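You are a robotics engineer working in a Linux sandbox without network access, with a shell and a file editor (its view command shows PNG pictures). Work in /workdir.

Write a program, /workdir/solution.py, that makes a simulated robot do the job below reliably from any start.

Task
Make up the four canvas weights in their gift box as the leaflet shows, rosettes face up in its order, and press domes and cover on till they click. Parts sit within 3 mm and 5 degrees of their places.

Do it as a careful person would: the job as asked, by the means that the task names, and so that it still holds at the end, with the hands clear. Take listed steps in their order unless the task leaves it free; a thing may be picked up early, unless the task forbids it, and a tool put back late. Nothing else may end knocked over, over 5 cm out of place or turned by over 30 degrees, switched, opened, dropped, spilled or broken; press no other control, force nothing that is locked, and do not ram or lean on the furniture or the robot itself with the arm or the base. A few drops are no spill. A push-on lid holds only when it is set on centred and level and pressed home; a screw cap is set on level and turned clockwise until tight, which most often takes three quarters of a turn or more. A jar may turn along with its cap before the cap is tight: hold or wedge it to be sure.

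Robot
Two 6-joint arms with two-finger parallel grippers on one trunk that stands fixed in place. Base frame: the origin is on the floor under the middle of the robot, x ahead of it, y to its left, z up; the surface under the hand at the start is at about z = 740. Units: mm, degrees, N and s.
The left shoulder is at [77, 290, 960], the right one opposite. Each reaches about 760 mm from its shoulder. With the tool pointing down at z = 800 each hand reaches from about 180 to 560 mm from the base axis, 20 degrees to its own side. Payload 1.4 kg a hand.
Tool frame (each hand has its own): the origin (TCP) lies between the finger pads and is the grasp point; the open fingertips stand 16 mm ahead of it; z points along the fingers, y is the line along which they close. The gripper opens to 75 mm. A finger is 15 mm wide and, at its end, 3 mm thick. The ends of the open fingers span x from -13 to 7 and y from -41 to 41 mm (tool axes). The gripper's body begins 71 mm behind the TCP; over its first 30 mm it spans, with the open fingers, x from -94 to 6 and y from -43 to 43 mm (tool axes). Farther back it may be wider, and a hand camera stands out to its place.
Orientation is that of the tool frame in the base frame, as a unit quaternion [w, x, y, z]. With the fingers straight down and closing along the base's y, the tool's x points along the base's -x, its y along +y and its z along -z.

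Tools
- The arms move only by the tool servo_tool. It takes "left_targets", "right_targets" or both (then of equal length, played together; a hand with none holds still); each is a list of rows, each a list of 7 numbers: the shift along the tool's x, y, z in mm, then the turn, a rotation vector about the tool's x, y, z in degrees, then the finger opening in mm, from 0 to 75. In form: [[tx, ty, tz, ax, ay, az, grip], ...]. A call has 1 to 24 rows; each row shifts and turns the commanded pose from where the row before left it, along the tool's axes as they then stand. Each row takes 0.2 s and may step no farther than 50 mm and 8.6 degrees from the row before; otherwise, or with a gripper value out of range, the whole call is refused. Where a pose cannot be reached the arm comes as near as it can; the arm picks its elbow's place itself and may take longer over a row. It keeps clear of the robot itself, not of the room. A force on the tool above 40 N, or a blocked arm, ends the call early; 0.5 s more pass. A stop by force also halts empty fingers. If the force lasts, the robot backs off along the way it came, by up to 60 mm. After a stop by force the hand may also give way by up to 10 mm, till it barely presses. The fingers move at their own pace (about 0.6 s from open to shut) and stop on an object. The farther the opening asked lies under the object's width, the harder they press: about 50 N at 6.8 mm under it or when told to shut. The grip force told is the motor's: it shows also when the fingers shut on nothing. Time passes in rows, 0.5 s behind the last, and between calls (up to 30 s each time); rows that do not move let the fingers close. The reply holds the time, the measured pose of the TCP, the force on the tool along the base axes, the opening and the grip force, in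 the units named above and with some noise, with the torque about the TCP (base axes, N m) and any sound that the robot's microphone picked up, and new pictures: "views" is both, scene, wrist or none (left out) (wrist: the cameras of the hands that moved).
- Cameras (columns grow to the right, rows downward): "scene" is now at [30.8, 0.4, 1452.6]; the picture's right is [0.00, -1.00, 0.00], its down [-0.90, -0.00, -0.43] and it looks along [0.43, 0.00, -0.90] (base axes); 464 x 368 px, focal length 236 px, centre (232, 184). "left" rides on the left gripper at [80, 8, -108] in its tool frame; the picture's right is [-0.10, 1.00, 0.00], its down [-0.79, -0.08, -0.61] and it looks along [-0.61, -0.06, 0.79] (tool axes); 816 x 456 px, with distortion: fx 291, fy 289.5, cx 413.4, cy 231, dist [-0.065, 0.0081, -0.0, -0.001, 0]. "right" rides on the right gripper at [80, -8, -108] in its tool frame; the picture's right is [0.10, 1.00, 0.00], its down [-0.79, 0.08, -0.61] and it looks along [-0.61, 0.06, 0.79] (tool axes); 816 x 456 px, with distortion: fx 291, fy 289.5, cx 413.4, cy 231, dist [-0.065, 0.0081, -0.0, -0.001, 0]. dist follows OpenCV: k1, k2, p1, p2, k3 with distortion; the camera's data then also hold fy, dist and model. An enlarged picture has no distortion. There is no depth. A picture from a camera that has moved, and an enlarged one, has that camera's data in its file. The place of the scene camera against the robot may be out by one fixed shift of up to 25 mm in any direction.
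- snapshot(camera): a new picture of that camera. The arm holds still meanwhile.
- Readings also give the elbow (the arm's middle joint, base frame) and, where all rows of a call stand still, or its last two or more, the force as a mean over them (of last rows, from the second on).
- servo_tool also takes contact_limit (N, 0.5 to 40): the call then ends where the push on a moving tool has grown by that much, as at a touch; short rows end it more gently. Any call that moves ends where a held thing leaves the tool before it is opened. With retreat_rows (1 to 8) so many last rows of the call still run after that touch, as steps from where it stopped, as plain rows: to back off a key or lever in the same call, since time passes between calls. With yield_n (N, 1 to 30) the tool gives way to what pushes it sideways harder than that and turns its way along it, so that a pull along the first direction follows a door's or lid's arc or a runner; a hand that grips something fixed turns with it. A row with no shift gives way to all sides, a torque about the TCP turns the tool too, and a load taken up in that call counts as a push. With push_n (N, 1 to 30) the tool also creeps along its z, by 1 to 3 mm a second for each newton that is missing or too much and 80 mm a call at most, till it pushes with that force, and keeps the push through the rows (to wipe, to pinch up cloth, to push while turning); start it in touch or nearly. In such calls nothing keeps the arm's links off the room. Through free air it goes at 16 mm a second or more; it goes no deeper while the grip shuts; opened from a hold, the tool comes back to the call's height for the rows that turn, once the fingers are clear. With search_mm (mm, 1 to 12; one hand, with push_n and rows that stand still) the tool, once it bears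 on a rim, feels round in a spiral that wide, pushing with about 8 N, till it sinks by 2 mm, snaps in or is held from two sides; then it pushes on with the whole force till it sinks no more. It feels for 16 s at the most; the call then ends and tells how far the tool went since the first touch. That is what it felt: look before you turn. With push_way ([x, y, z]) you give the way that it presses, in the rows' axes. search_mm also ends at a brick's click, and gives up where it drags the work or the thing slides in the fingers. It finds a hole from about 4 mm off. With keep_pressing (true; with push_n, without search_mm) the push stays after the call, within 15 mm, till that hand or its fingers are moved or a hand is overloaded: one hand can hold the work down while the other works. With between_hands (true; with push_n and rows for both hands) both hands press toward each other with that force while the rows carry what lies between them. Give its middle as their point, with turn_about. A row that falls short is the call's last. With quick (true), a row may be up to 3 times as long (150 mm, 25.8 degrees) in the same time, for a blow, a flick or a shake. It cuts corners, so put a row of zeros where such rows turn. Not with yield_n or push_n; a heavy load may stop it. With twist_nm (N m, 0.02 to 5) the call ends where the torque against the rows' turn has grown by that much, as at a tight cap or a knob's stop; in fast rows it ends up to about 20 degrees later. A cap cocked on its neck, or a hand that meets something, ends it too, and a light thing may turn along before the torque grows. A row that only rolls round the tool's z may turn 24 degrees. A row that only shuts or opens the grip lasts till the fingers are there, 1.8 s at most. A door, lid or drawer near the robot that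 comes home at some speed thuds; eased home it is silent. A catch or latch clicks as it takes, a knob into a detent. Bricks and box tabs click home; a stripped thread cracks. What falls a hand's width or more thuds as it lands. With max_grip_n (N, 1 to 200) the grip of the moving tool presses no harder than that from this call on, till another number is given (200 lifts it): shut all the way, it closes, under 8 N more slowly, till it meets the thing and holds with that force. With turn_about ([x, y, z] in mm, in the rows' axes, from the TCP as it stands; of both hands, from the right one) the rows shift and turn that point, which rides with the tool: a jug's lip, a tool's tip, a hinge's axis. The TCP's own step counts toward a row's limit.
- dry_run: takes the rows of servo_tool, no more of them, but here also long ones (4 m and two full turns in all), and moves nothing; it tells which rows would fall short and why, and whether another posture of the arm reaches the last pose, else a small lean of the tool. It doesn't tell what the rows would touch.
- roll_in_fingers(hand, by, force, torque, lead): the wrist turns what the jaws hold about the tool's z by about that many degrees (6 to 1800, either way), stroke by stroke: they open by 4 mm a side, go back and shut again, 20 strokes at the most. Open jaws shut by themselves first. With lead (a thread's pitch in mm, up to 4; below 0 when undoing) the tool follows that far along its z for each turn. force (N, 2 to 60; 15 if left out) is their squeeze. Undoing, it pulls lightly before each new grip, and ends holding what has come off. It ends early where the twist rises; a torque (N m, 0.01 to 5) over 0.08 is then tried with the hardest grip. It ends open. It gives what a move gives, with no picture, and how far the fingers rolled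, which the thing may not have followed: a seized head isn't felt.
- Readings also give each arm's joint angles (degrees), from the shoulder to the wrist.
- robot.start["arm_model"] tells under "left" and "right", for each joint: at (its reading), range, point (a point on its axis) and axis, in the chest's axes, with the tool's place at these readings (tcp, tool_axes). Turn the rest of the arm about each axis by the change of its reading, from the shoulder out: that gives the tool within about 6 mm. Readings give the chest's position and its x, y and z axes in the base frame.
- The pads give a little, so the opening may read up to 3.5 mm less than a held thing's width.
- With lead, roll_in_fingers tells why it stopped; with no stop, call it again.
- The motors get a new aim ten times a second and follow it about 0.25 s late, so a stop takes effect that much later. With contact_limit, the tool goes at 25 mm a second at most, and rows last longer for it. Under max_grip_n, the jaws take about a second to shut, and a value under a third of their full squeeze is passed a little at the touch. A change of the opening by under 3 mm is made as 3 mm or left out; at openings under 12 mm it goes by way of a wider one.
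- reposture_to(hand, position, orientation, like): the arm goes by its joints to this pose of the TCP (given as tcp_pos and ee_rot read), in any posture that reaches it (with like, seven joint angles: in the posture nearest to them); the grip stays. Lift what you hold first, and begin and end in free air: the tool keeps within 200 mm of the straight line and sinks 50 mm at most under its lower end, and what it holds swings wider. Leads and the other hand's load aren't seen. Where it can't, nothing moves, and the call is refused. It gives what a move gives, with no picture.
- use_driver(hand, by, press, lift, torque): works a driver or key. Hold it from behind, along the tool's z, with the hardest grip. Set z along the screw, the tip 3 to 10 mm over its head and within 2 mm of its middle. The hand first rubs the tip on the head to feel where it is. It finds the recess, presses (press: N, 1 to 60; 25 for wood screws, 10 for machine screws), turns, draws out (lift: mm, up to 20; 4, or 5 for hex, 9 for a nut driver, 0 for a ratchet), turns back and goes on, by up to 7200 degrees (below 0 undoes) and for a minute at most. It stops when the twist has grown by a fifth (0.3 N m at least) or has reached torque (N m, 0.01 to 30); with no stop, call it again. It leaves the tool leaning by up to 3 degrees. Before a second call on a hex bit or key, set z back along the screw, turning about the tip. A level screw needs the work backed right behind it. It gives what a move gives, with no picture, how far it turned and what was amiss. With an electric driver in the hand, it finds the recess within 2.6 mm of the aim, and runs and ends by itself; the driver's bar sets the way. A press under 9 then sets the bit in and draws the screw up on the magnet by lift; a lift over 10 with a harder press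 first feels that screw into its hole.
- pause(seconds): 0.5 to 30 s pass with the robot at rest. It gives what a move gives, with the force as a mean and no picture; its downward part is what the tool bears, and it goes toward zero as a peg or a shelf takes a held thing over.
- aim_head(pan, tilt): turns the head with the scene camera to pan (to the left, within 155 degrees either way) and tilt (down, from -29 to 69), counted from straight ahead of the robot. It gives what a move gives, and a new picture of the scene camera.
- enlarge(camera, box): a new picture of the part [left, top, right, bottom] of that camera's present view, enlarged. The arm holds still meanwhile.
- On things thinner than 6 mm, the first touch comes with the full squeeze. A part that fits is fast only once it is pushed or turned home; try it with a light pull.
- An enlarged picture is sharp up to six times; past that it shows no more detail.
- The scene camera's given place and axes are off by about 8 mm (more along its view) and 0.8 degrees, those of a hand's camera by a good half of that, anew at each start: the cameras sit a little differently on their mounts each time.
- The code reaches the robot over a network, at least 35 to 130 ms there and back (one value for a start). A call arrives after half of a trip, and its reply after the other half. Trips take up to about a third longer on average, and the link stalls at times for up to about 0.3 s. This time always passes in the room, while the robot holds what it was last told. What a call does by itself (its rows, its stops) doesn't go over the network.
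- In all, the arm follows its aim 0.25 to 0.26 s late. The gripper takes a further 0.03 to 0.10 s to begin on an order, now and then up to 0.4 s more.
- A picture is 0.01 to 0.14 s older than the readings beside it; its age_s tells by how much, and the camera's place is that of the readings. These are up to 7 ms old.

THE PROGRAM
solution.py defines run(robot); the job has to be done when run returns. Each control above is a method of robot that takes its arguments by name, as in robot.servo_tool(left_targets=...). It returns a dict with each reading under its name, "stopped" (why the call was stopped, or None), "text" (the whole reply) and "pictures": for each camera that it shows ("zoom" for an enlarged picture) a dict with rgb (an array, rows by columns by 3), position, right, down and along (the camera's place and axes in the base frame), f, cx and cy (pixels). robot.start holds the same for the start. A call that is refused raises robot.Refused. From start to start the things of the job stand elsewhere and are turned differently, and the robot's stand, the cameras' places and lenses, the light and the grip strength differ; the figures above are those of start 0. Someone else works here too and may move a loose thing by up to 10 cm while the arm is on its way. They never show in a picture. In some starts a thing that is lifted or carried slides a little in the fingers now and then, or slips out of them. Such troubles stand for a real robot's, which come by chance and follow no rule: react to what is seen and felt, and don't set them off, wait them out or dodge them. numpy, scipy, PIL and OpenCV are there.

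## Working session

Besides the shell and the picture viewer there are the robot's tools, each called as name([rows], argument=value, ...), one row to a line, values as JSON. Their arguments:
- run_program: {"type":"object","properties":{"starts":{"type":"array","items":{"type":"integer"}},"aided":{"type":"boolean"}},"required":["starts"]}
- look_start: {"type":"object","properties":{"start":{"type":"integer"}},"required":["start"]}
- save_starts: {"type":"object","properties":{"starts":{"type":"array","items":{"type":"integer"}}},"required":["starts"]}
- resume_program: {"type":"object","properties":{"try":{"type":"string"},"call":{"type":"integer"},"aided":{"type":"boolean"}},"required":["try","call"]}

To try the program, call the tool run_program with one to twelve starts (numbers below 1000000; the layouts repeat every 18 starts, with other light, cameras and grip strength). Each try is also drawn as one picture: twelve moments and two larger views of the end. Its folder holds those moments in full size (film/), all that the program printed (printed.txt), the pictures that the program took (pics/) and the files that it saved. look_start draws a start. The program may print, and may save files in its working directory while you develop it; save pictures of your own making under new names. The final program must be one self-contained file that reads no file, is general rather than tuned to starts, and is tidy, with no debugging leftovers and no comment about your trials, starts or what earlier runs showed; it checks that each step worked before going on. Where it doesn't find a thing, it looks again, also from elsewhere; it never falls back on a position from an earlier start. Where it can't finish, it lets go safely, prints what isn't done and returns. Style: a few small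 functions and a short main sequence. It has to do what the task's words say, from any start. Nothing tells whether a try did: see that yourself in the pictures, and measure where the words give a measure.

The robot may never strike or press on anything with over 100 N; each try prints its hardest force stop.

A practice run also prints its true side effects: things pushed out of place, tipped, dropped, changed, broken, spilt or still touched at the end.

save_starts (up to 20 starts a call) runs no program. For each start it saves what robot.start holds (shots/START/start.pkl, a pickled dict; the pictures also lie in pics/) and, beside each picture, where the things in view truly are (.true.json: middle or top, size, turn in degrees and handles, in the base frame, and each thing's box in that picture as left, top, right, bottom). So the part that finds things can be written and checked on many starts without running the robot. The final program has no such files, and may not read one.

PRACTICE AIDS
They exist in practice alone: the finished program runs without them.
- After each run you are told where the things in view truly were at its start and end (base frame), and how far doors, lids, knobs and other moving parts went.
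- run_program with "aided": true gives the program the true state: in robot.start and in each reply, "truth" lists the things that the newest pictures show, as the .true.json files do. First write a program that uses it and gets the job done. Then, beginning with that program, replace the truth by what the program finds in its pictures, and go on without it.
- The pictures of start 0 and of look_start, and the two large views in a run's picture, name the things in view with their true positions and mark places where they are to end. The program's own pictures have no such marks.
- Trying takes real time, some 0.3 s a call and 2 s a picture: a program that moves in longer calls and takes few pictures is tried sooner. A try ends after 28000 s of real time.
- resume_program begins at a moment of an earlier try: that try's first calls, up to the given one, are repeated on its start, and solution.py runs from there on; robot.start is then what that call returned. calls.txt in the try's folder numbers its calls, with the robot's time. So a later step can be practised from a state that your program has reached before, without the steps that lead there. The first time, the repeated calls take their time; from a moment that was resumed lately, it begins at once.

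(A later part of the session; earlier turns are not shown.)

```bash
cd /workdir && cat src/d_arm.py src/g_job.py
```

```text
# ---------------------------------------------------------------- arms

JOINTS = [0, 1, 3, 4, 5, 6]
TIP = pose((1, 0, 16))
CAMERA = np.array([79.0, 0.0, -124.0])
MARGINS = np.array([(2, -2), (2, -2), (18, -2), (2, -2), (2, -2), (2, -2)])
SLACK = np.array([0.35, 0.75, 0.5, 0.3, 0.45, 0.45])
GIVE = np.array([0.75, 0.85, 0.75, 3.8, 5.0, 5.0])
FINGER_PARTS = ([(-6, 0, 1), (6, 0, 1), (6, 3.5, 1), (-32, 0, -29), (8, 0, -29), (8, 8.5, -29)],
                [(-32, 0, -29), (8, 0, -29), (8, 8.5, -29), (-75, 0, -80), (15, 0, -80), (15, 45, -80)])
BODY_PARTS = (list(product((-94, 8), (-32, 25), (-80, -125))), list(product((-84, -4), (-32, 10), (-125, -260))))
HAND_BALLS = np.array([(x, side * y, z, radius) for side in (-1, 1)
                       for x, y, z, radius in ((83, 9, -135, 26), (-17, 32, -59, 43), (-79, 44, -80, 30), (0, 36, -15, 18))])


def beam_gap(tip):
    """How far a hand keeps from the beam on which the two arms stand."""
    x, y, z = apply(tip, HAND_BALLS[:, :3]).T
    beyond = np.c_[x - 154, abs(y) - 422, abs(z - 829) - 23]
    return (norm(beyond.clip(0), axis=1) + beyond.max(1).clip(None, 0) - HAND_BALLS[:, 3]).min()


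class Arm:
    """One arm. Poses are those of the fingertips, corrected for the errors of the joint readings."""

    def __init__(self, robot, side):
        self.robot, self.side, self.sign = robot, side, 1 if side == "left" else -1
        model, chest = robot.start["arm_model"][side], pose(robot.start["chest position"])
        chest[:3, :3] = np.transpose(robot.start["chest axes"])
        self.zero, self.limits = np.array(model["at"])[JOINTS], np.array(model["range"])[JOINTS]
        self.pivots = apply(chest, model["point"])[JOINTS]
        self.axes = np.array([axis / norm(axis) for axis in np.array(model["axis"])[JOINTS] @ chest[:3, :3].T])
        self.tool = chest @ pose(model["tcp"], Rotation.from_matrix(np.transpose(model["tool_axes"])).as_rotvec(degrees=True))
        self.offsets, self.stand, self.mount = np.zeros(6), np.eye(4), np.eye(4)
        self.snaps, self.shunned = 0, []
        self.take(robot.start)
        self.command, self.opening = self.read, 75
        self.lens, self.first_read, self.white = robot.start["pictures"][side], self.read, None

    def take(self, reply):
        """Keeps the readings of a reply."""
        self.reply = reply
        self.snaps += any(word in str(reply.get("heard")) for word in ("snap", "click"))
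        if extra(reply): note(**extra(reply))  #D
        self.read = pose(reply[self.side + "_tcp_pos"],
                         Rotation.from_quat(np.roll(reply[self.side + "_ee_rot"], -1)).as_rotvec(degrees=True))
        self.q = self.solve(self.read, np.array(reply[self.side + "_joint angles"])[JOINTS])[0]
        self.width, self.force = reply[self.side + "_grip_width"], np.array(reply[self.side + "_force"])

    def chain(self, q):
        """The tool's pose at these joint angles, with the joints' pivots and axes."""
        T, pivots, axes = np.eye(4), [], []
        for pivot, axis, angle in zip(self.pivots, self.axes, q - self.zero):
            pivots.append(apply(T, pivot))
            axes.append(T[:3, :3] @ axis)
            step = pose(turn=axis * angle)
            step[:3, 3] = pivot - step[:3, :3] @ pivot
            T = T @ step
        return T @ self.tool, np.array(pivots), np.array(axes)

    def solve(self, goal, q, offsets=0):
        """The joint angles, from q on, that bring the tool nearest to goal, and by how much they miss it."""
        for _ in range(30):
            T, pivots, axes = self.chain(q + offsets)
            miss = np.r_[goal[:3, 3] - T[:3, 3], 200 * np.radians(twist(goal @ inv(T))[3:])]
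            if norm(miss) < 0.02:
                break
            slopes = np.c_[np.cross(axes, T[:3, 3] - pivots), 200 * axes]
            step = np.degrees(slopes @ np.linalg.solve(slopes.T @ slopes + 25 * np.eye(6), miss))
            q = np.clip(q + step / max(1, abs(step).max() / 25), *self.limits.T)
        return q, norm(miss)

    def joints_for(self, goal, q=None):
        return self.solve(inv(self.stand) @ goal @ inv(TIP), self.q if q is None else q, self.offsets)

    def tip_at(self, q):
        return self.stand @ self.chain(q + self.offsets)[0] @ TIP

    @property
    def tip(self):
        return self.tip_at(self.q)

    @property
    def lead(self):
        """How far the command is ahead of each joint."""
        return self.solve(self.command, self.q)[0] - self.q

    def strain(self, goal):
        """How awkward it is to reach goal: 0 is easy, infinite is out of reach or against the robot itself.
        Poses near those in which a step has failed count as harder."""
        shoulder, roughly = self.pivots[0, :2], inv(self.stand) @ goal
        if norm(roughly[:2, 3] - shoulder) > 680 or beam_gap(roughly) < -20:
            return np.inf
        q, miss = self.joints_for(goal, self.guess(goal))
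        read = self.chain(q)[0] @ TIP
        room, gap = min((q - self.limits[:, 0]).min(), (self.limits[:, 1] - q).min()), beam_gap(read)
        if miss > 0.3 or room < 4 or gap < 8 or not 28 < q[2] < 145 or norm(apply(read, CAMERA)[:2] - shoulder) < 104:
            return np.inf
        failures = sum(norm(twist(inv(T) @ goal) / (60, 60, 60, 7, 7, 25)) < 1 for T in self.shunned)
        elbow = max(0, 0.15 * (60 - q[2]), 0.3 * (q[2] - 118))
        return elbow + 0.3 * max(0, 12 - room) + 0.2 * max(0, 25 - gap) + 0.01 * abs(q[5]) + 4 * failures

    # ---- moving

    def play(self, postures, **options):
        """Commands the joints through these postures."""
        rows = []
        for q in postures:
            goal = self.chain(np.clip(q, *(self.limits + MARGINS).T))[0]
            step = twist(inv(self.command) @ goal)
            count = int(max(norm(step[:3]) / 45, norm(step[3:]) / 8)) + 1
            for left in range(count, 0, -1):
                following = between(self.command, goal, 1 / left)
                rows.append([*map(float, twist(inv(self.command) @ following)), float(self.opening)])
                self.command = following
        for first in range(0, len(rows), 24):
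            self.take(self.robot.servo_tool(**{self.side + "_targets": rows[first:first + 24]}, **options))
            reason = self.reply["stopped"] or next((key for key in self.reply if "out of reach" in key), None)
            if reason:
                self.shunned.append(self.tip_at(postures[-1]))
                self.anchor(self.read)
                raise Trouble(f"the {self.side} arm stopped: {reason}")

    def anchor(self, command):
        """Commands a pose close by outright, since the steps of the rows add up to an error."""
        self.command = command
        orientation = np.roll(Rotation.from_matrix(command[:3, :3]).as_quat(), 1)
        try:
            self.take(self.robot.reposture_to(hand=self.side, position=command[:3, 3].tolist(), orientation=orientation.tolist(),
                                              like=self.reply[self.side + "_joint angles"]))
        except self.robot.Refused as refusal:
            note("REFUSED", refusal)  #D
            pass

    def glide(self, *goals, step=30, **options):
        """Moves along straight lines through the goals, leading each joint by the slack of its friction."""
        q, here, postures = self.q, self.tip, []
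        lead = np.clip(self.lead, -SLACK, SLACK)
        for goal in goals:
            way = twist(inv(here) @ goal)
            count = int(max(norm(way[:3]) / step, norm(way[3:]) / 7)) + 1
            for k in range(1, count + 1):
                following = self.joints_for(between(here, goal, k / count), q)[0]
                lead = np.clip(lead + (following - q) * SLACK / 0.06, -SLACK, SLACK)
                q = following
                postures.append(q + lead)
            here = goal
        self.play(postures, **options)

    def travel(self, goal, height):
        """Rises to height, swings over by the joints, clear of the beam, and comes down to goal."""
        ends = [T.copy() for T in (self.tip, goal)]
        for T in ends:
            T[2, 3] = max(T[2, 3], height)
        first = self.joints_for(ends[0])[0]
        last = self.joints_for(ends[1], self.guess(ends[1]))[0]
        way = []
        for q in np.linspace(first, last, int(abs(last - first).max() / 6) + 2):
            T = self.tip_at(q)
            up = max(0, height - T[2, 3])
            way.append(pose((max(0, 15 - beam_gap(raised(self.chain(q)[0] @ TIP, up))), 0, up)) @ T)
        self.glide(*way, goal, step=40)
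        self.anchor(self.command)

    def guess(self, goal):
        """A posture with the elbow up from which to solve for goal."""
        bearing = azimuth_of(goal[:3, 3] - self.pivots[0])
        roll = (azimuth_of(-goal[:3, 0]) - bearing + 180) % 360 - 180
        return np.clip([-bearing, 35, 75, 65, 90, roll], *self.limits.T)

    def settle(self, goal, within=(1.0, 1.0), points=((0, 0, 0),)):
        """Goes to goal until these points of the hand lie within so much of their places (sideways, in height).
        False if something is in the way."""
        for _ in range(10):
            miss = apply(goal, points) - apply(self.tip, points)
            sideways, height = norm(miss[:, :2], axis=1).max(), miss[:, 2].mean()
            if sideways < within[0] and abs(height) < within[1]:
                return True
            if max(sideways, abs(height)) > 6:
                self.glide(raised(goal, 2 * (height < -6)), step=8)
            elif (abs(self.lead) > SLACK + 1.3)[2:].any():
                return False
            else:
                self.nudge(apply(self.tip, points), np.r_[miss[:, :2].ravel(), height * (abs(height) > within[1] / 2)])
        return max(sideways, abs(height)) < 3

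    def nudge(self, points, shifts):
        """Shifts points of the hand sideways and their middle in height, by elbow and wrist, which have the least play."""
        _, pivots, axes = self.chain(self.q + self.offsets)
        moves = np.radians(np.cross(axes[2:], points[:, None] - pivots[2:]))
        slopes = np.vstack([*moves[..., :2].transpose(0, 2, 1), moves[..., 2].mean(0)])
        first = self.q + self.lead
        last = first + np.r_[0, 0, np.linalg.solve(slopes.T @ slopes + 0.03 * np.eye(4), slopes.T @ shifts)]
        self.play([(first + last) / 2, last])

    def lean_on(self, goals, force, aside=0):
        """Commands the soft joints beyond these poses, so that the tips pass through them pushing down with force, and aside."""
        q, postures = self.q, []
        for goal in goals:
            q = self.joints_for(goal, q)[0]
            T, pivots, axes = self.chain(q)
            torques = np.cross(axes, (T @ TIP)[:3, 3] - pivots) @ (aside - force * UP) / 1000
            postures.append(q + GIVE * torques + SLACK * np.clip(5 * torques, -1, 1))
        self.play(postures)

    def grip(self, opening, force=200):
        """Opens or shuts the fingers."""
        self.opening = opening
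        self.take(self.robot.servo_tool(**{self.side + "_targets": [[0.0] * 6 + [float(opening)]]}, max_grip_n=force))

    def release(self):
        """Opens the fingers a little and draws them back."""
        self.grip(min(75, self.width + 10))
        self.glide(self.tip @ pose(-30 * UP), step=8)

    def rise(self, by):
        self.glide(raised(self.tip, by), step=8)

    def park(self):
        goal = hand_pose((100, 560 * self.sign, 965), 80 * self.sign, 0)
        if norm(self.tip[:3, 3] - goal[:3, 3]) > 30:
            try:
                self.travel(goal, TABLE + 75)
            except Trouble:
                self.anchor(goal @ inv(TIP))

    # ---- seeing

    @property
    def correction(self):
        """From where the camera of this hand is said to be to where it is."""
        return self.tip @ self.mount @ inv(self.read @ TIP)

    def look(self, points=None):
        """A picture of the hand's camera, enlarged on these points."""
        if points is None:
            picture = self.robot.snapshot(camera=self.side)["pictures"][self.side]
        else:
            box = View(self.lens, self.correction @ self.read @ inv(self.first_read)).frame(points)
            picture = self.robot.enlarge(camera=self.side, box=box)["pictures"]["zoom"]
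        before = self.tip  #D
        self.read = camera_pose(picture) @ inv(camera_pose(self.lens)) @ self.first_read
        self.q = self.solve(self.read, self.q)[0]
        note(crept=norm((self.tip - before)[:3, 3]))  #D
        return self.masked(View(picture, self.correction, self.white), FINGER_PARTS)

    def masked(self, view, parts):
        for part, side in product(parts, (-1, 1)):
            view.hide(apply(self.tip, (np.array(part) + [0, self.width / 2, 0]) * [1, side, 1]))
        return view

    def find_fingers(self):
        """Learns from the fingertips in its picture how the camera sits on the hand."""
        view = self.look(apply(self.tip, list(product((-14, 14), (-55, 55), (-25, 12)))))
        view.free[:] = 1
        fingers = finger_outline(self.width)
        seen, support = match(view, fingers, self.tip @ variations((12, 9, 14, 0, 0, 0), 1), (5, 5, 5, 0.3, 0.3, 0.5))
        if support > 0.6:
            self.mount = inv(seen) @ self.tip @ self.mount
        return support > 0.6

    def calibrate(self, sights, box, box_spread):
        """Fits joint offsets and stand so that all sights (joints, box as seen from the tips) show one level box."""
        def misses(x):
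            self.offsets, self.stand = x[:6], pose(x[6:9], [*x[9:11], 0])
            found = box @ pose([*x[11:13], 0], UP * x[13])
            seen = [twist(inv(found) @ self.tip_at(q) @ T) / (1, 1, 1, 0.4, 0.25, 0.2) for q, T in sights]
            return np.r_[np.ravel(seen), x / (0.7, 0.7, 0.7, 4, 4, 4, 8, 8, 8, 0.7, 0.7, box_spread, box_spread, 5)]
        result = least_squares(misses, np.zeros(14), loss="soft_l1", f_scale=2)
        misses(result.x)
        return box @ pose([*result.x[11:13], 0], UP * result.x[13])


def hand_points(opening):
    """Points on the outside of a hand, in the frame of its fingertips."""
    sections = ((0, -5, 5, 3), (-8, -12, 6, 4), (-16, -20, 6, 6), (-24, -27, 7, 7), (-32, -34, 7, 10), (-45, -48, 8, 18), (-60, -65, 10, 28))
    fingers = [(x, side * (opening / 2 + y), z) for z, back, front, thick in sections
               for x in np.linspace(back, front, 6) for y in (0, thick) for side in (-1, 1)]
    body = list(product((-96, -45, 12), (-55, 0, 55), (-87, -150, -240)))
    camera = CAMERA + np.array(list(product((-20, 0, 20), (-30, 0, 30), (-20, 20))))
    return np.vstack([fingers, body, camera])


def around(point, radius, below=0, above=20):
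    """The corners of a block round a point."""
    return np.array(point) + list(product((-radius, radius), (-radius, radius), (-below, above)))


# ---------------------------------------------------------------- getting ready

def box_on_chart(chart, shape, before=np.eye(4)):
    """The box's pose on a chart of the head camera, the same way round as before, or None."""
    box = find_box(chart)
    if box is None:
        return None
    box = box @ pose(turn=UP * 180 * (box[:3, 0] @ before[:3, 0] < 0))
    poses = box @ variations((24, 24, 30, 0, 0, 2), (1.5, 1.5, 10, 1, 1, 1))
    return match(chart, shape, poses, (10, 10, 15, 0.5, 0.5, 2), step=2, count=1, reaches=(3, 2, 2, 2))[0]


def box_shift(before, after):
    return norm(apply(after, BOX.points) - apply(before, BOX.points), axis=1).max()


def colour_order(chart, box):
    """The colours of the dots in the pockets, which are those of the leaflet's rosettes."""
    shares = [{colour: chart.tinted(colour, apply(box, circle(7, 10, x)[:, :3])) for colour in COLOURS} for x in POCKETS]
    return max(permutations(COLOURS), key=lambda order: sum(share[colour] for share, colour in zip(shares, order)))


def box_by_dots(view, box, order):
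    """The box's pose from its coloured dots, in a view that may be some degrees out."""
    chart = Map([view], box[:2, 3] - 190, box[:2, 3] + 190)
    dots, pixels = [], []
    for colour, x in zip(order, POCKETS):
        for _, T in chart.peaks(chart.share(colour, 0, 12, 10) * (chart.share("navy", 17, 26, 12) > 0.4), 0.55, 10)[:1]:
            dots.append((x, 0, 10))
            pixels.append(view.project(T[:3, 3]))
    if len(dots) < 3:
        return None

    def misses(x):
        return np.r_[(view.project(apply(box @ pose(x[:3], x[3:]), dots)) - pixels).ravel() / 3, x / (15, 15, 15, 2.5, 2.5, 2.5)]
    x = least_squares(misses, np.zeros(6), loss="soft_l1").x
    return box @ pose(x[:3], x[3:])


def lookout(arm, table, point, roll, tilt):
    """A pose well above the table from which the hand's camera faces the point, or None."""
    azimuth = azimuth_of(point - arm.pivots[0]) + roll
    for distance in (230, 280, 330):
        T = hand_pose((0, 0, 0), azimuth, tilt)
        T[:3, 3] = point + 35 * heading(azimuth) - apply(T, CAMERA + distance * np.array([-0.61, 0, 0.79]))
        T[2, 3] = max(T[2, 3], TABLE + 75)
        if arm.strain(T) < 6 and table.clearance(apply(T, hand_points(75))) > 30:
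            return T
    return None


def calibrate(arm, table, order, trust):
    """Looks at the box from several sides to learn the errors of the arm's readings."""
    sights, fingers = [], False
    for roll, tilt in ((0, 10), (45, 0), (25, 25), (-25, 25), (-45, 0), (0, -10), (20, 5), (-20, 5)):
        goal = lookout(arm, table, table.box[:3, 3], roll, tilt)
        if goal is None or fingers and len(sights) > 5:
            continue
        arm.travel(goal, TABLE + 75)
        fingers = fingers or arm.find_fingers()
        view = arm.look(apply(table.box, list(product((-160, 160), (-70, 70), (0, 16)))))
        arm.white = view.table_colour() if arm.white is None else arm.white
        box = box_by_dots(view, table.box, order) if fingers else None
        if box is None:
            continue
        poses = box @ variations((3, 3, 9, 4, 0, 0), (1.5, 1.5, 1.5, 2, 1, 1))
        box, support = match(view, BOX, poses, (20, 20, 20, 4, 4, 4), step=1.5, reaches=(3, 2, 1.5, 1, 0.7, 0.5))
        note(sup=support); show(view, [(BOX, box)], "cal")  #D
        if support > 0.6:
            sights.append((arm.q, inv(arm.tip) @ box))
            table.box = arm.calibrate(sights, table.box, trust)
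    note(arm.side, off=arm.offsets, stand=twist(arm.stand), mount=twist(arm.mount), end=True)  #D
    return len(sights) > 2


def locate(table, arm, part, reach):
    """Measures a loose part that lies within reach of where it is thought to be. False if it is not there."""
    shape, others = part.kind.shape, [(table.assembly(), table.box)]
    if part.name == "cover":
        view = arm.look(apply(part.T, COVER_BLOCK))
        poses = part.T @ variations((reach, reach, 3, 0, 0, reach / 3), (1, 1, 1, 1, 1, 0.5))
        part.T, support = match(view, shape, poses, (3, 3, 2, 0.5, 0.3, 1))
        note(sup=support, end=True); show(view, [(COVER, part.T)], "cover")  #D
        return support > 0.42
    view = arm.look(around(part.T[:3, 3], part.kind.radius + reach + 8))
    lean, T, support = 3 if part.askew() else 0.3, part.T, 0
    for drop in (0, STAND / 2, STAND) if part.name in COLOURS and reach > 5 else (0,):
        if support < 0.75:
            poses = raised(part.T, -drop) @ variations((reach, reach, min(reach, 4), 0, 0, 0), 1)
            T, support = best_of([(T, support), match(view, shape, poses, (3, 3, 1.5, lean, lean, 0.01), others)])
    looks = likeness(view, part.name, T)
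    note(loc=(T - part.T)[:3, 3], z=T[2, 3] - TABLE, sup=support, looks=looks); show(view, [(shape, T)], part.name, others)  #D
    if support + 0.2 * looks > 0.65:
        part.T = T if part.askew() else level(T)
    return support + 0.2 * looks > 0.65


class Job:
    def __init__(self, robot):
        self.arms = [Arm(robot, side) for side in ("left", "right")]
        self.table = Table(robot)
        self.order = self.load = self.heard = self.brought = None

    def use(self, arm):
        """Takes every other arm out of the way."""
        for other in self.arms:
            if other is not arm:
                other.park()
        return arm

    def get_ready(self):
        """Finds the box, reads its order of colours, calibrates the arms and maps the table."""
        table = self.table
        self.use(None)
        for tilt in (60, 60, 55, 65, 60):
            table.aim_head(tilt)
            chart = table.head_chart(table.head_pictures())
            before = box_on_chart(chart, BOX)
            if before is None:
                continue
            self.order, table.box = colour_order(chart, before), level(before, TABLE)
            note(self.order, before[:3, 3], end=True)  #D
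            table.find_leaflet(chart)
            arms = sorted(self.arms, key=lambda arm: norm(arm.pivots[0, :2] - before[:2, 3]))
            done = all(calibrate(self.use(arm), table, self.order, trust) for arm, trust in zip(arms, (30, 0.5)))
            self.use(None)
            pictures = table.head_pictures()
            seen = box_on_chart(table.head_chart(pictures), BOX, before)
            if done and seen is not None and box_shift(before, seen) < 3:
                table.correction = level(table.box) @ inv(level(seen))
                return self.map_table(table.head_chart(pictures))
        raise Trouble("the cameras do not make out the box")

    def map_table(self, chart):
        table = self.table
        table.chart, table.loose, table.vacated = chart, [], []
        table.find_leaflet(chart)
        table.loose = [part for part in table.find_parts(chart) if sum(norm(part.T[:2, 3] - blank) < 20 for blank in table.blanks) < 2]
        table.register_head()
        note("map", " ".join("%s%d,%d" % (p.name[:2], *p.T[:2, 3]) for p in table.loose), end=True)  #D

    def survey(self):
        """Maps the table anew with the arms out of the way."""
        table = self.table
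        self.use(None)
        chart = table.head_chart(table.head_pictures())
        seen = box_on_chart(chart, table.assembly(), table.box)
        note(BOX=None if seen is None else (seen - table.box)[:3, 3])  #D
        if seen is not None and box_shift(table.box, seen) > 5:
            table.box = level(seen, TABLE)
        self.map_table(chart)

    def account_for(self, name):
        if self.table.missing(name):
            self.survey()

    def search(self, name):
        """The loose parts of this name. If none is known, the hands' cameras look over the table for one."""
        table = self.table
        for arm, (x, y) in product(self.arms, ((330, 20), (300, 300), (560, 350), (580, 60))):
            point = np.array([x, y * arm.sign, TABLE])
            goal = None if table.lying(name) else lookout(arm, table, point, 0, 10)
            if goal is not None:
                self.use(arm).travel(goal, TABLE + 75)
                chart = Map([arm.look()], point[:2] - 220, point[:2] + 220)
                table.loose += [part for part in table.find_parts(chart, [name])
                                if locate(table, arm, part, 12) and not table.on_box(part.T[:3, 3])]
                note("SEARCH", " ".join("%s%d,%d" % (p.name[:2], *p.T[:2, 3]) for p in table.lying(name)), end=True)  #D
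        if not table.lying(name):
            raise Trouble(f"no {name} part is in sight")
        return table.lying(name)

    def find_again(self, arm, part, reach):
        """Measures a loose part anew."""
        if not locate(self.table, arm, part, reach):
            self.doubt(part, "is not where it was")

    def doubt(self, part, reason):
        """Gives up this go at a part. A place that has failed twice is left off the map."""
        self.table.blanks.append(part.T[:2, 3])
        raise Trouble(f"the {part.name} part {reason}")

    def free_hands(self):
        """Opens fingers that have shut on nothing or lost their part. False while a part is carried."""
        if self.load and self.load.in_fingers():
            return False
        self.load = None
        for arm in self.arms:
            if arm.opening == 0:
                arm.release()
        return True

    def persist(self, step, *details):
        """Repeats a step until it reports that its part is home. After trouble it takes stock as soon as the hands are free."""
        trouble, self.heard, self.brought = None, self.snaps(), False
        for _ in range(14):
            try:
                if self.free_hands() and trouble:
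                    self.survey()
                    trouble = None
                if step(self, *details):
                    return
            except (Trouble, self.table.robot.Refused) as error:
                note("TROUBLE", error, end=True)  #D
                trouble = error
                for arm in self.arms:
                    arm.shunned.append(arm.tip)
        raise Trouble(trouble or "a part does not get into its place")

    def snaps(self):
        return sum(arm.snaps for arm in self.arms)

    def lift(self, arm, part, holder):
        """Shuts the fingers on a part and lifts it a little."""
        arm.anchor(arm.read)
        arm.grip(0, GRIP)
        note(w=arm.width, end=True)  #D
        load = holder(arm, part)
        load.check()
        self.load = load
        self.table.loose.remove(part)
        if part.name not in COLOURS:
            self.table.vacated.append(np.r_[part.T[:2, 3], TABLE])
        arm.glide(raised(arm.tip, 15), step=5)
        load.check()

    def let_go(self):
        arm, self.load = self.load.arm, None
        arm.release()
```

```bash
cd /workdir && cat src/a_geometry.py src/b_shapes.py src/c_views.py
```

```text
"""Makes up four canvas weights in their gift box: shells, slugs, rosette discs, domes, cover.

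The head camera finds the parts. The hand cameras calibrate the arms on the box and measure each
part before it is gripped, in the fingers and in its place. Units: mm, degrees, N.
"""
from collections import namedtuple
from itertools import permutations, product

import cv2
import numpy as np
from numpy.linalg import inv, norm
from scipy.ndimage import gaussian_filter1d
from scipy.optimize import least_squares
from scipy.spatial.transform import Rotation

TABLE = 740.0
UP = np.array([0.0, 0.0, 1.0])


class Trouble(Exception):
    """A step did not work."""


# ---------------------------------------------------------------- poses

def pose(shift=(0, 0, 0), turn=(0, 0, 0)):
    """The 4 x 4 matrix of a shift and a rotation vector."""
    T = np.eye(4)
    T[:3, :3] = cv2.Rodrigues(np.radians(np.array(turn, float)))[0]
    T[:3, 3] = shift
    return T


def twist(T):
    """Shift and rotation vector of a pose, as six numbers."""
    return np.r_[T[:3, 3], Rotation.from_matrix(T[:3, :3]).as_rotvec(degrees=True)]


def apply(T, points):
    return np.asarray(points, float) @ T[:3, :3].T + T[:3, 3]


def heading(azimuth):
    return np.array([np.cos(np.radians(azimuth)), np.sin(np.radians(azimuth)), 0.0])


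def azimuth_of(vector):
    return np.degrees(np.arctan2(vector[1], vector[0]))


def lean_of(T):
    return np.degrees(np.arccos(np.clip(T[2, 2], -1, 1)))


def level(T, z=None):
    """The same pose without its lean."""
    return pose([T[0, 3], T[1, 3], T[2, 3] if z is None else z], UP * azimuth_of(T[:3, 0]))


def hand_pose(tip, azimuth, tilt, side=0):
    """Fingertips at tip, the camera looking along azimuth, the fingers leaning that way by tilt and to its left by side."""
    return pose(tip, UP * azimuth) @ pose(turn=(side, 0, 0)) @ pose(turn=(0, 180 - tilt, 0))


def raised(T, by):
    return pose(UP * by) @ T


def between(A, B, share):
    step = twist(inv(A) @ B) * share
    return A @ pose(step[:3], step[3:])


def variations(reach, step):
    """Poses on a grid round the identity; reach and step are each a shift and a rotation vector."""
    spans = [np.arange(-round(r / s), round(r / s) + 1) * s for r, s in zip(reach, np.broadcast_to(step, 6))]
    shifts = np.array(list(product(*spans[:3])))
    poses = np.array([pose(turn=turn) for turn in product(*spans[3:])])[:, None].repeat(len(shifts), 1)
    poses[:, :, :3, 3] = shifts
    return poses.reshape(-1, 4, 4)


# ---------------------------------------------------------------- shapes

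def circle(radius, z, x=0.0):
    angle = np.arange(60) * np.pi / 30
    out = np.c_[np.cos(angle), np.sin(angle), 0 * angle]
    return np.c_[radius * out + [x, 0, z], np.cross(UP, out)]


def path(corners, spacing=3.0):
    """Points and tangents along straight lines through the corners."""
    pieces = []
    for a, b in zip(np.array(corners[:-1], float), np.array(corners[1:], float)):
        count = int(np.ceil(norm(b - a) / spacing))
        share = (np.arange(count)[:, None] + 0.5) / count
        pieces.append(np.c_[a + share * (b - a), np.tile((b - a) / norm(b - a), (count, 1))])
    return np.vstack(pieces)


def rectangle(length, width, z):
    return path([(x * length / 2, y * width / 2, z) for x, y in ((-1, -1), (1, -1), (1, 1), (-1, 1), (-1, -1))])


class Shape:
    """The sharp edges of a thing, a test for points inside it and its round wall (radius, foot, top).
    The origin is the middle of its foot."""

    def __init__(self, edges, inside=None, wall=None):
        edges = np.vstack(edges)
        self.points, self.tangents, self.wall = edges[:, :3], edges[:, 3:], wall
        self.inside = inside or (lambda X: np.zeros(X.shape[:-1], bool))

    def edges(self, eye):
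        """Points and tangents of the edges, with the flanks of the wall as seen from eye."""
        edges = [np.c_[self.points, self.tangents]]
        if self.wall and norm(eye[:2]) > 2 * self.wall[0]:
            radius, foot, top = self.wall
            for side in (-1, 1):
                flank = radius * heading(azimuth_of(eye) + side * np.degrees(np.arccos(radius / norm(eye[:2]))))
                edges.append(path([flank + UP * (foot + 1), flank + UP * (top - 1)], 1.5))
        return np.hsplit(np.vstack(edges), 2)


def turned(corners, rings):
    """A round thing from its corners (radius, z) and solid rings (inner, outer, foot, top), the wall's first."""
    def inside(X):
        r, z = np.hypot(X[..., 0], X[..., 1]), X[..., 2]
        return np.any([(r >= a) & (r < b) & (z > foot) & (z < top) for a, b, foot, top in rings], axis=0)
    return Shape([circle(*corner) for corner in corners], inside, rings[0][1:])


def joined(parts):
    """One shape of several (shape, place)."""
    edges = [np.c_[apply(T, shape.points), shape.tangents @ T[:3, :3].T] for shape, T in parts]
    return Shape(edges, lambda X: np.any([shape.inside(apply(inv(T), X)) for shape, T in parts], axis=0))


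def inside_box(X):
    x, y, z = abs(X[..., 0]), abs(X[..., 1]), X[..., 2]
    pocket = (np.hypot(abs(x - 56) - 28, y) < 24.4) & (z > 10)
    return ((x < 118) & (y < 30) & (z < 8) | (x < 113.6) & (y < 27.2) & (z < 16)) & ~pocket


def finger_outline(opening):
    outline = np.array([(-24.2, 0, -21.5), (-5.2, 0, -0.3), (5.1, 0, 0), (5.4, 2.8, 0.5), (5.8, 6.8, -23.1)])
    return Shape([path((outline + [0, opening / 2, 0]) * [1, side, 1], 1.0) for side in (-1, 1)])


POCKETS = (-84, -28, 28, 84)
COLOURS = ("red", "yellow", "green", "blue")
BOX = Shape([rectangle(236, 60, 0), rectangle(236, 60, 8), rectangle(227.2, 54.4, 8), rectangle(227.2, 54.4, 16)]
            + [circle(r, z, x) for x in POCKETS for r, z in ((24.4, 16), (24.4, 10), (12, 10))], inside_box)
SHELL = turned([(24, 0), (24, 15), (21.2, 15), (21.2, 19.2), (20.4, 20), (18.9, 20), (18.9, 15), (16.5, 15)],
               [(16.5, 24, 0, 15), (0, 24, 0, 4), (15.5, 24, 4, 14), (18.9, 21.2, 15, 19.2), (18.9, 20.4, 19, 20)])
SLUG = turned([(14, 12), (15, 11), (15, 1)], [(0, 15, 1, 11), (0, 14, 0, 12)])
SLUG_FACE = Shape([circle(14, 12)])
DISC = turned([(18.5, 0), (18.5, 4)], [(0, 18.5, 0, 4)])
DOME = turned([(24, 0), (24, 10.5), (23.5, 11), (21.5, 11)],
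              [(0, 24, 0, 10.5), (0, 23.5, 10, 11), (0, 20.5, 11, 13.5), (0, 17, 13, 16), (0, 10, 15, 18)])
COVER_SIZE = (232.4, 60.0, 40.9)
COVER = Shape([rectangle(*COVER_SIZE[:2], z) for z in (0, 3.2, COVER_SIZE[2] - 3.2, COVER_SIZE[2])])
COVER_BLOCK = np.array(list(product((-128, 128), (-40, 40), (-8, 41))))
COVER_ENDS = np.array([(-112, 0, 0), (112, 0, 0)])
LEAFLET = Shape([path([(45, -210, 96), (0, -210, 0), (0, 210, 0), (45, 210, 96)], 6)])


# ---------------------------------------------------------------- pictures

# Ranges of hue (degrees), saturation and brightness (the table's is 1).
TINTS = {"red": (340, 372, 0.5, 1, 0.15, 9), "yellow": (38, 66, 0.5, 1, 0.3, 9), "green": (90, 165, 0.4, 1, 0.12, 9),
         "blue": (205, 240, 0.6, 1, 0.2, 9), "purple": (250, 305, 0.35, 1, 0.04, 9), "gold": (22, 60, 0.25, 1, 0.15, 1.2),
         "navy": (205, 250, 0.2, 0.62, 0.08, 0.9), "grey": (0, 360, 0, 0.2, 0.3, 9), "pale": (0, 360, 0, 0.42, 0.4, 9)}


def camera_pose(picture):
    T = pose(picture["position"])
    T[:3, :3] = Rotation.from_matrix(np.c_[picture["right"], picture["down"], picture["along"]]).as_matrix()
    return T


class View:
    """A picture with its camera's pose; free marks the pixels that the fingers do not hide."""

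    def __init__(self, picture, correction=np.eye(4), white=None):
        self.image, self.white = picture["rgb"].astype(np.float32), white
        self.T = correction @ camera_pose(picture)
        self.focal = np.array([picture["f"], picture.get("fy", picture["f"])])
        self.centre = np.array([picture["cx"], picture["cy"]])
        self.barrel = picture.get("dist", (0, 0))[:2]
        self.size = np.array(self.image.shape[1::-1])
        self.free = np.ones(self.image.shape[:2], np.float32)

    def project(self, points):
        X = apply(inv(self.T), points)
        xy = X[..., :2] / np.maximum(X[..., 2:], 1)
        r2 = np.minimum((xy ** 2).sum(-1, keepdims=True), 4)
        return xy * (1 + self.barrel[0] * r2 + self.barrel[1] * r2 ** 2) * self.focal + self.centre

    def scale(self, point):
        """Pixels per millimetre at a point."""
        return self.focal[0] / norm(point - self.T[:3, 3])

    def frame(self, points):
        """The box, within the picture, that holds these points."""
        pixels = self.project(points)
        low = np.clip(pixels.min(0), 0, self.size - 24)
        return [int(v) for v in np.r_[low, np.clip(pixels.max(0), low + 24, self.size)]]

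    def hide(self, points):
        """Marks the pixels that a thing with these corners hides."""
        cv2.fillConvexPoly(self.free, cv2.convexHull(self.project(points).clip(-9000, 9000).astype(np.int32)), 0)

    def table_colour(self):
        colours = self.image[self.free > 0]
        return np.median(colours[colours.sum(1) >= np.median(colours.sum(1))], axis=0)

    def tint(self, name):
        """Marks the pixels of this tint."""
        first, last, dull, rich, dark, bright = TINTS[name]
        white = self.table_colour() if self.white is None else self.white
        hue, saturation, value = cv2.split(cv2.cvtColor(np.float32(self.image / white), cv2.COLOR_RGB2HSV))
        return self.free * (((hue - first) % 360 <= last - first) & (saturation >= dull) & (saturation <= rich)
                            & (value >= dark) & (value <= bright))

    def tinted(self, name, points):
        """The share of these points that show this tint."""
        pixels = self.project(points)[None]
        return sample(self.tint(name), pixels).sum() / max(sample(self.free, pixels).sum(), 0.4 * len(points))

    def edge_offsets(self, pixels, normals, reach):
        """How far along each normal the nearest clear edge lies, and how clear it is (0 to 1)."""
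        steps = np.arange(-reach - 3, reach + 3.01, 0.5)
        lines = pixels[:, None] + steps[:, None] * normals[:, None]
        profile = sum(sample(self.image, lines + aside * normals[:, None, ::-1] * [-1, 1]) for aside in (-1.5, 0, 1.5)) / 3
        slope = 2 * norm(gaussian_filter1d(profile, 2, axis=1, order=1), axis=2) / (profile.mean((1, 2))[:, None] + 25)
        peak = (slope >= np.roll(slope, 1, 1)) & (slope > np.roll(slope, -1, 1)) & (abs(steps) <= reach) & (slope > 0.015)
        clear = peak * np.tanh(slope / 0.06)
        best = (clear * np.exp(-(steps / reach) ** 2)).argmax(1).clip(1, len(steps) - 2)
        a, b, c = (slope[np.arange(len(best)), best + k] for k in (-1, 0, 1))
        offsets = steps[best] + 0.25 * (a - c) / np.minimum(a - 2 * b + c, -1e-6)
        return offsets.clip(-reach, reach), clear[np.arange(len(best)), best]


def sample(image, pixels):
    return cv2.remap(image, pixels.astype(np.float32), None, cv2.INTER_LINEAR, borderMode=cv2.BORDER_CONSTANT)


def edge_field(image, blur):
    """Each pixel's edge direction as a vector of twice its angle, of length 0 (flat) to 1 (clear edge)."""
    smooth = cv2.GaussianBlur(image, (0, 0), 0.8)
    light = 8 * (smooth.mean(2, keepdims=True) + 25)
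    gx, gy = cv2.Sobel(smooth, -1, 1, 0) / light, cv2.Sobel(smooth, -1, 0, 1) / light
    field = np.dstack([(gx * gx - gy * gy).sum(2), (2 * gx * gy).sum(2)])
    field /= (gx * gx + gy * gy).sum(2, keepdims=True) + 0.04 ** 2
    return cv2.GaussianBlur(field, (0, 0), blur)


def doubled(normals):
    return np.stack([normals[..., 0] ** 2 - normals[..., 1] ** 2, 2 * normals[..., 0] * normals[..., 1]], -1)


def outline(view, shape, T, others=()):
    """The shape's edge points that the view shows, with their pixels and normals."""
    edges, tangents = shape.edges(apply(inv(T), view.T[:3, 3]))
    points = apply(T, edges)
    toward = view.T[:3, 3] - points
    steps = np.r_[0.3, np.arange(1, 20, 0.7), np.arange(20, 90, 1.5)]
    rays = points[:, None] + toward[:, None] / norm(toward, axis=1)[:, None, None] * steps[:, None]
    pixels = view.project(points)
    shown = (sample(view.free, pixels[None])[0] > 0.99) & ((pixels > 5) & (pixels < view.size - 6)).all(1)
    for other, place in [(shape, T), *others]:
        shown &= ~other.inside(apply(inv(place), rays)).any(1)
    along = view.project(apply(T, edges + 0.1 * tangents)) - pixels
    normals = along[:, ::-1] * [1, -1] / (norm(along, axis=1)[:, None] + 1e-9)
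    return edges[shown], pixels[shown], normals[shown]


def align(views, shape, poses, others, step, count):
    """Of these poses, which lie step apart, so many distinct ones whose edges lie best on those in one view or several."""
    T, scores = poses[len(poses) // 2], np.zeros(len(poses))
    for view in np.atleast_1d(views):
        points, _, normals = outline(view, shape, T, others)
        if len(points) < 12:
            continue
        keep = slice(None, None, len(points) // 150 + 1)
        field = edge_field(view.image, 0.4 * step * view.scale(T[:3, 3])) * view.free[..., None]
        for first in range(0, len(poses), 4000):
            some = poses[first:first + 4000]
            placed = points[keep] @ some[:, :3, :3].transpose(0, 2, 1) + some[:, None, :3, 3]
            scores[first:first + 4000] += (sample(field, view.project(placed)) * doubled(normals[keep])).sum((1, 2))
    found = []
    while len(found) < count and scores.max() > 0:
        found.append(poses[scores.argmax()])
        scores[norm(poses[:, :3, 3] - found[-1][:3, 3], axis=1) < 1.8 * step] = 0
    return found


def edge_misses(view, shape, T, others, reach):
    """For each edge point shown: how its pixel moves with T, how far the picture's edge is, how clear, and the reach in pixels."""
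    points, pixels, normals = outline(view, shape, T, others)
    if len(points) < 12:
        return np.zeros((0, 9))
    reach = max(2.0, reach * view.scale(T[:3, 3]))
    moved = [view.project(apply(T @ pose(step[:3], step[3:]), points)) for step in 0.01 * np.eye(6)]
    slopes = 100 * ((np.array(moved) - pixels) * normals).sum(2).T
    return np.column_stack([slopes, *view.edge_offsets(pixels, normals, reach), np.full(len(points), reach)])


def fit(views, shape, T, spread, others=(), reaches=(1.5, 1, 0.7, 0.5)):
    """Refines T on the edges in one view or several; spread says how far it may move.
    Returns the pose and the share of the outline that the pictures bear out."""
    prior, support = T, 0.0
    for reach in reaches:
        misses = np.vstack([edge_misses(view, shape, T, others, reach) for view in np.atleast_1d(views)])
        if not len(misses):
            return T, 0.0
        slopes, (offsets, clear, span) = misses[:, :6], misses[:, 6:].T
        stiff, away, step = np.diag(1 / np.square(spread)), twist(inv(prior) @ T), np.zeros(6)
        for softness in (1, 0.5, 0.25, 0.2):
            weights = 0.5 * clear ** 2 / (1 + ((slopes @ step - offsets) / (softness * span)) ** 2) ** 2
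            step = np.linalg.solve(slopes.T * weights @ slopes + stiff, slopes.T * weights @ offsets - stiff @ away)
        T = T @ pose(step[:3], step[3:])
        support = np.mean((abs(slopes @ step - offsets) < 1.0) & (clear > 0))
    return T, support


def best_of(fits):
    return max(fits, key=lambda found: found[1])


def match(views, shape, poses, spread, others=(), step=1.0, count=3, **options):
    """The best fit that starts from the middle one of these poses or from one of those that align best."""
    middle = poses[len(poses) // 2]
    starts = [T for T in align(views, shape, poses, others, step, count) if not np.array_equal(T, middle)]
    return best_of(fit(views, shape, T, spread, others, **options) for T in [middle, *starts])
```

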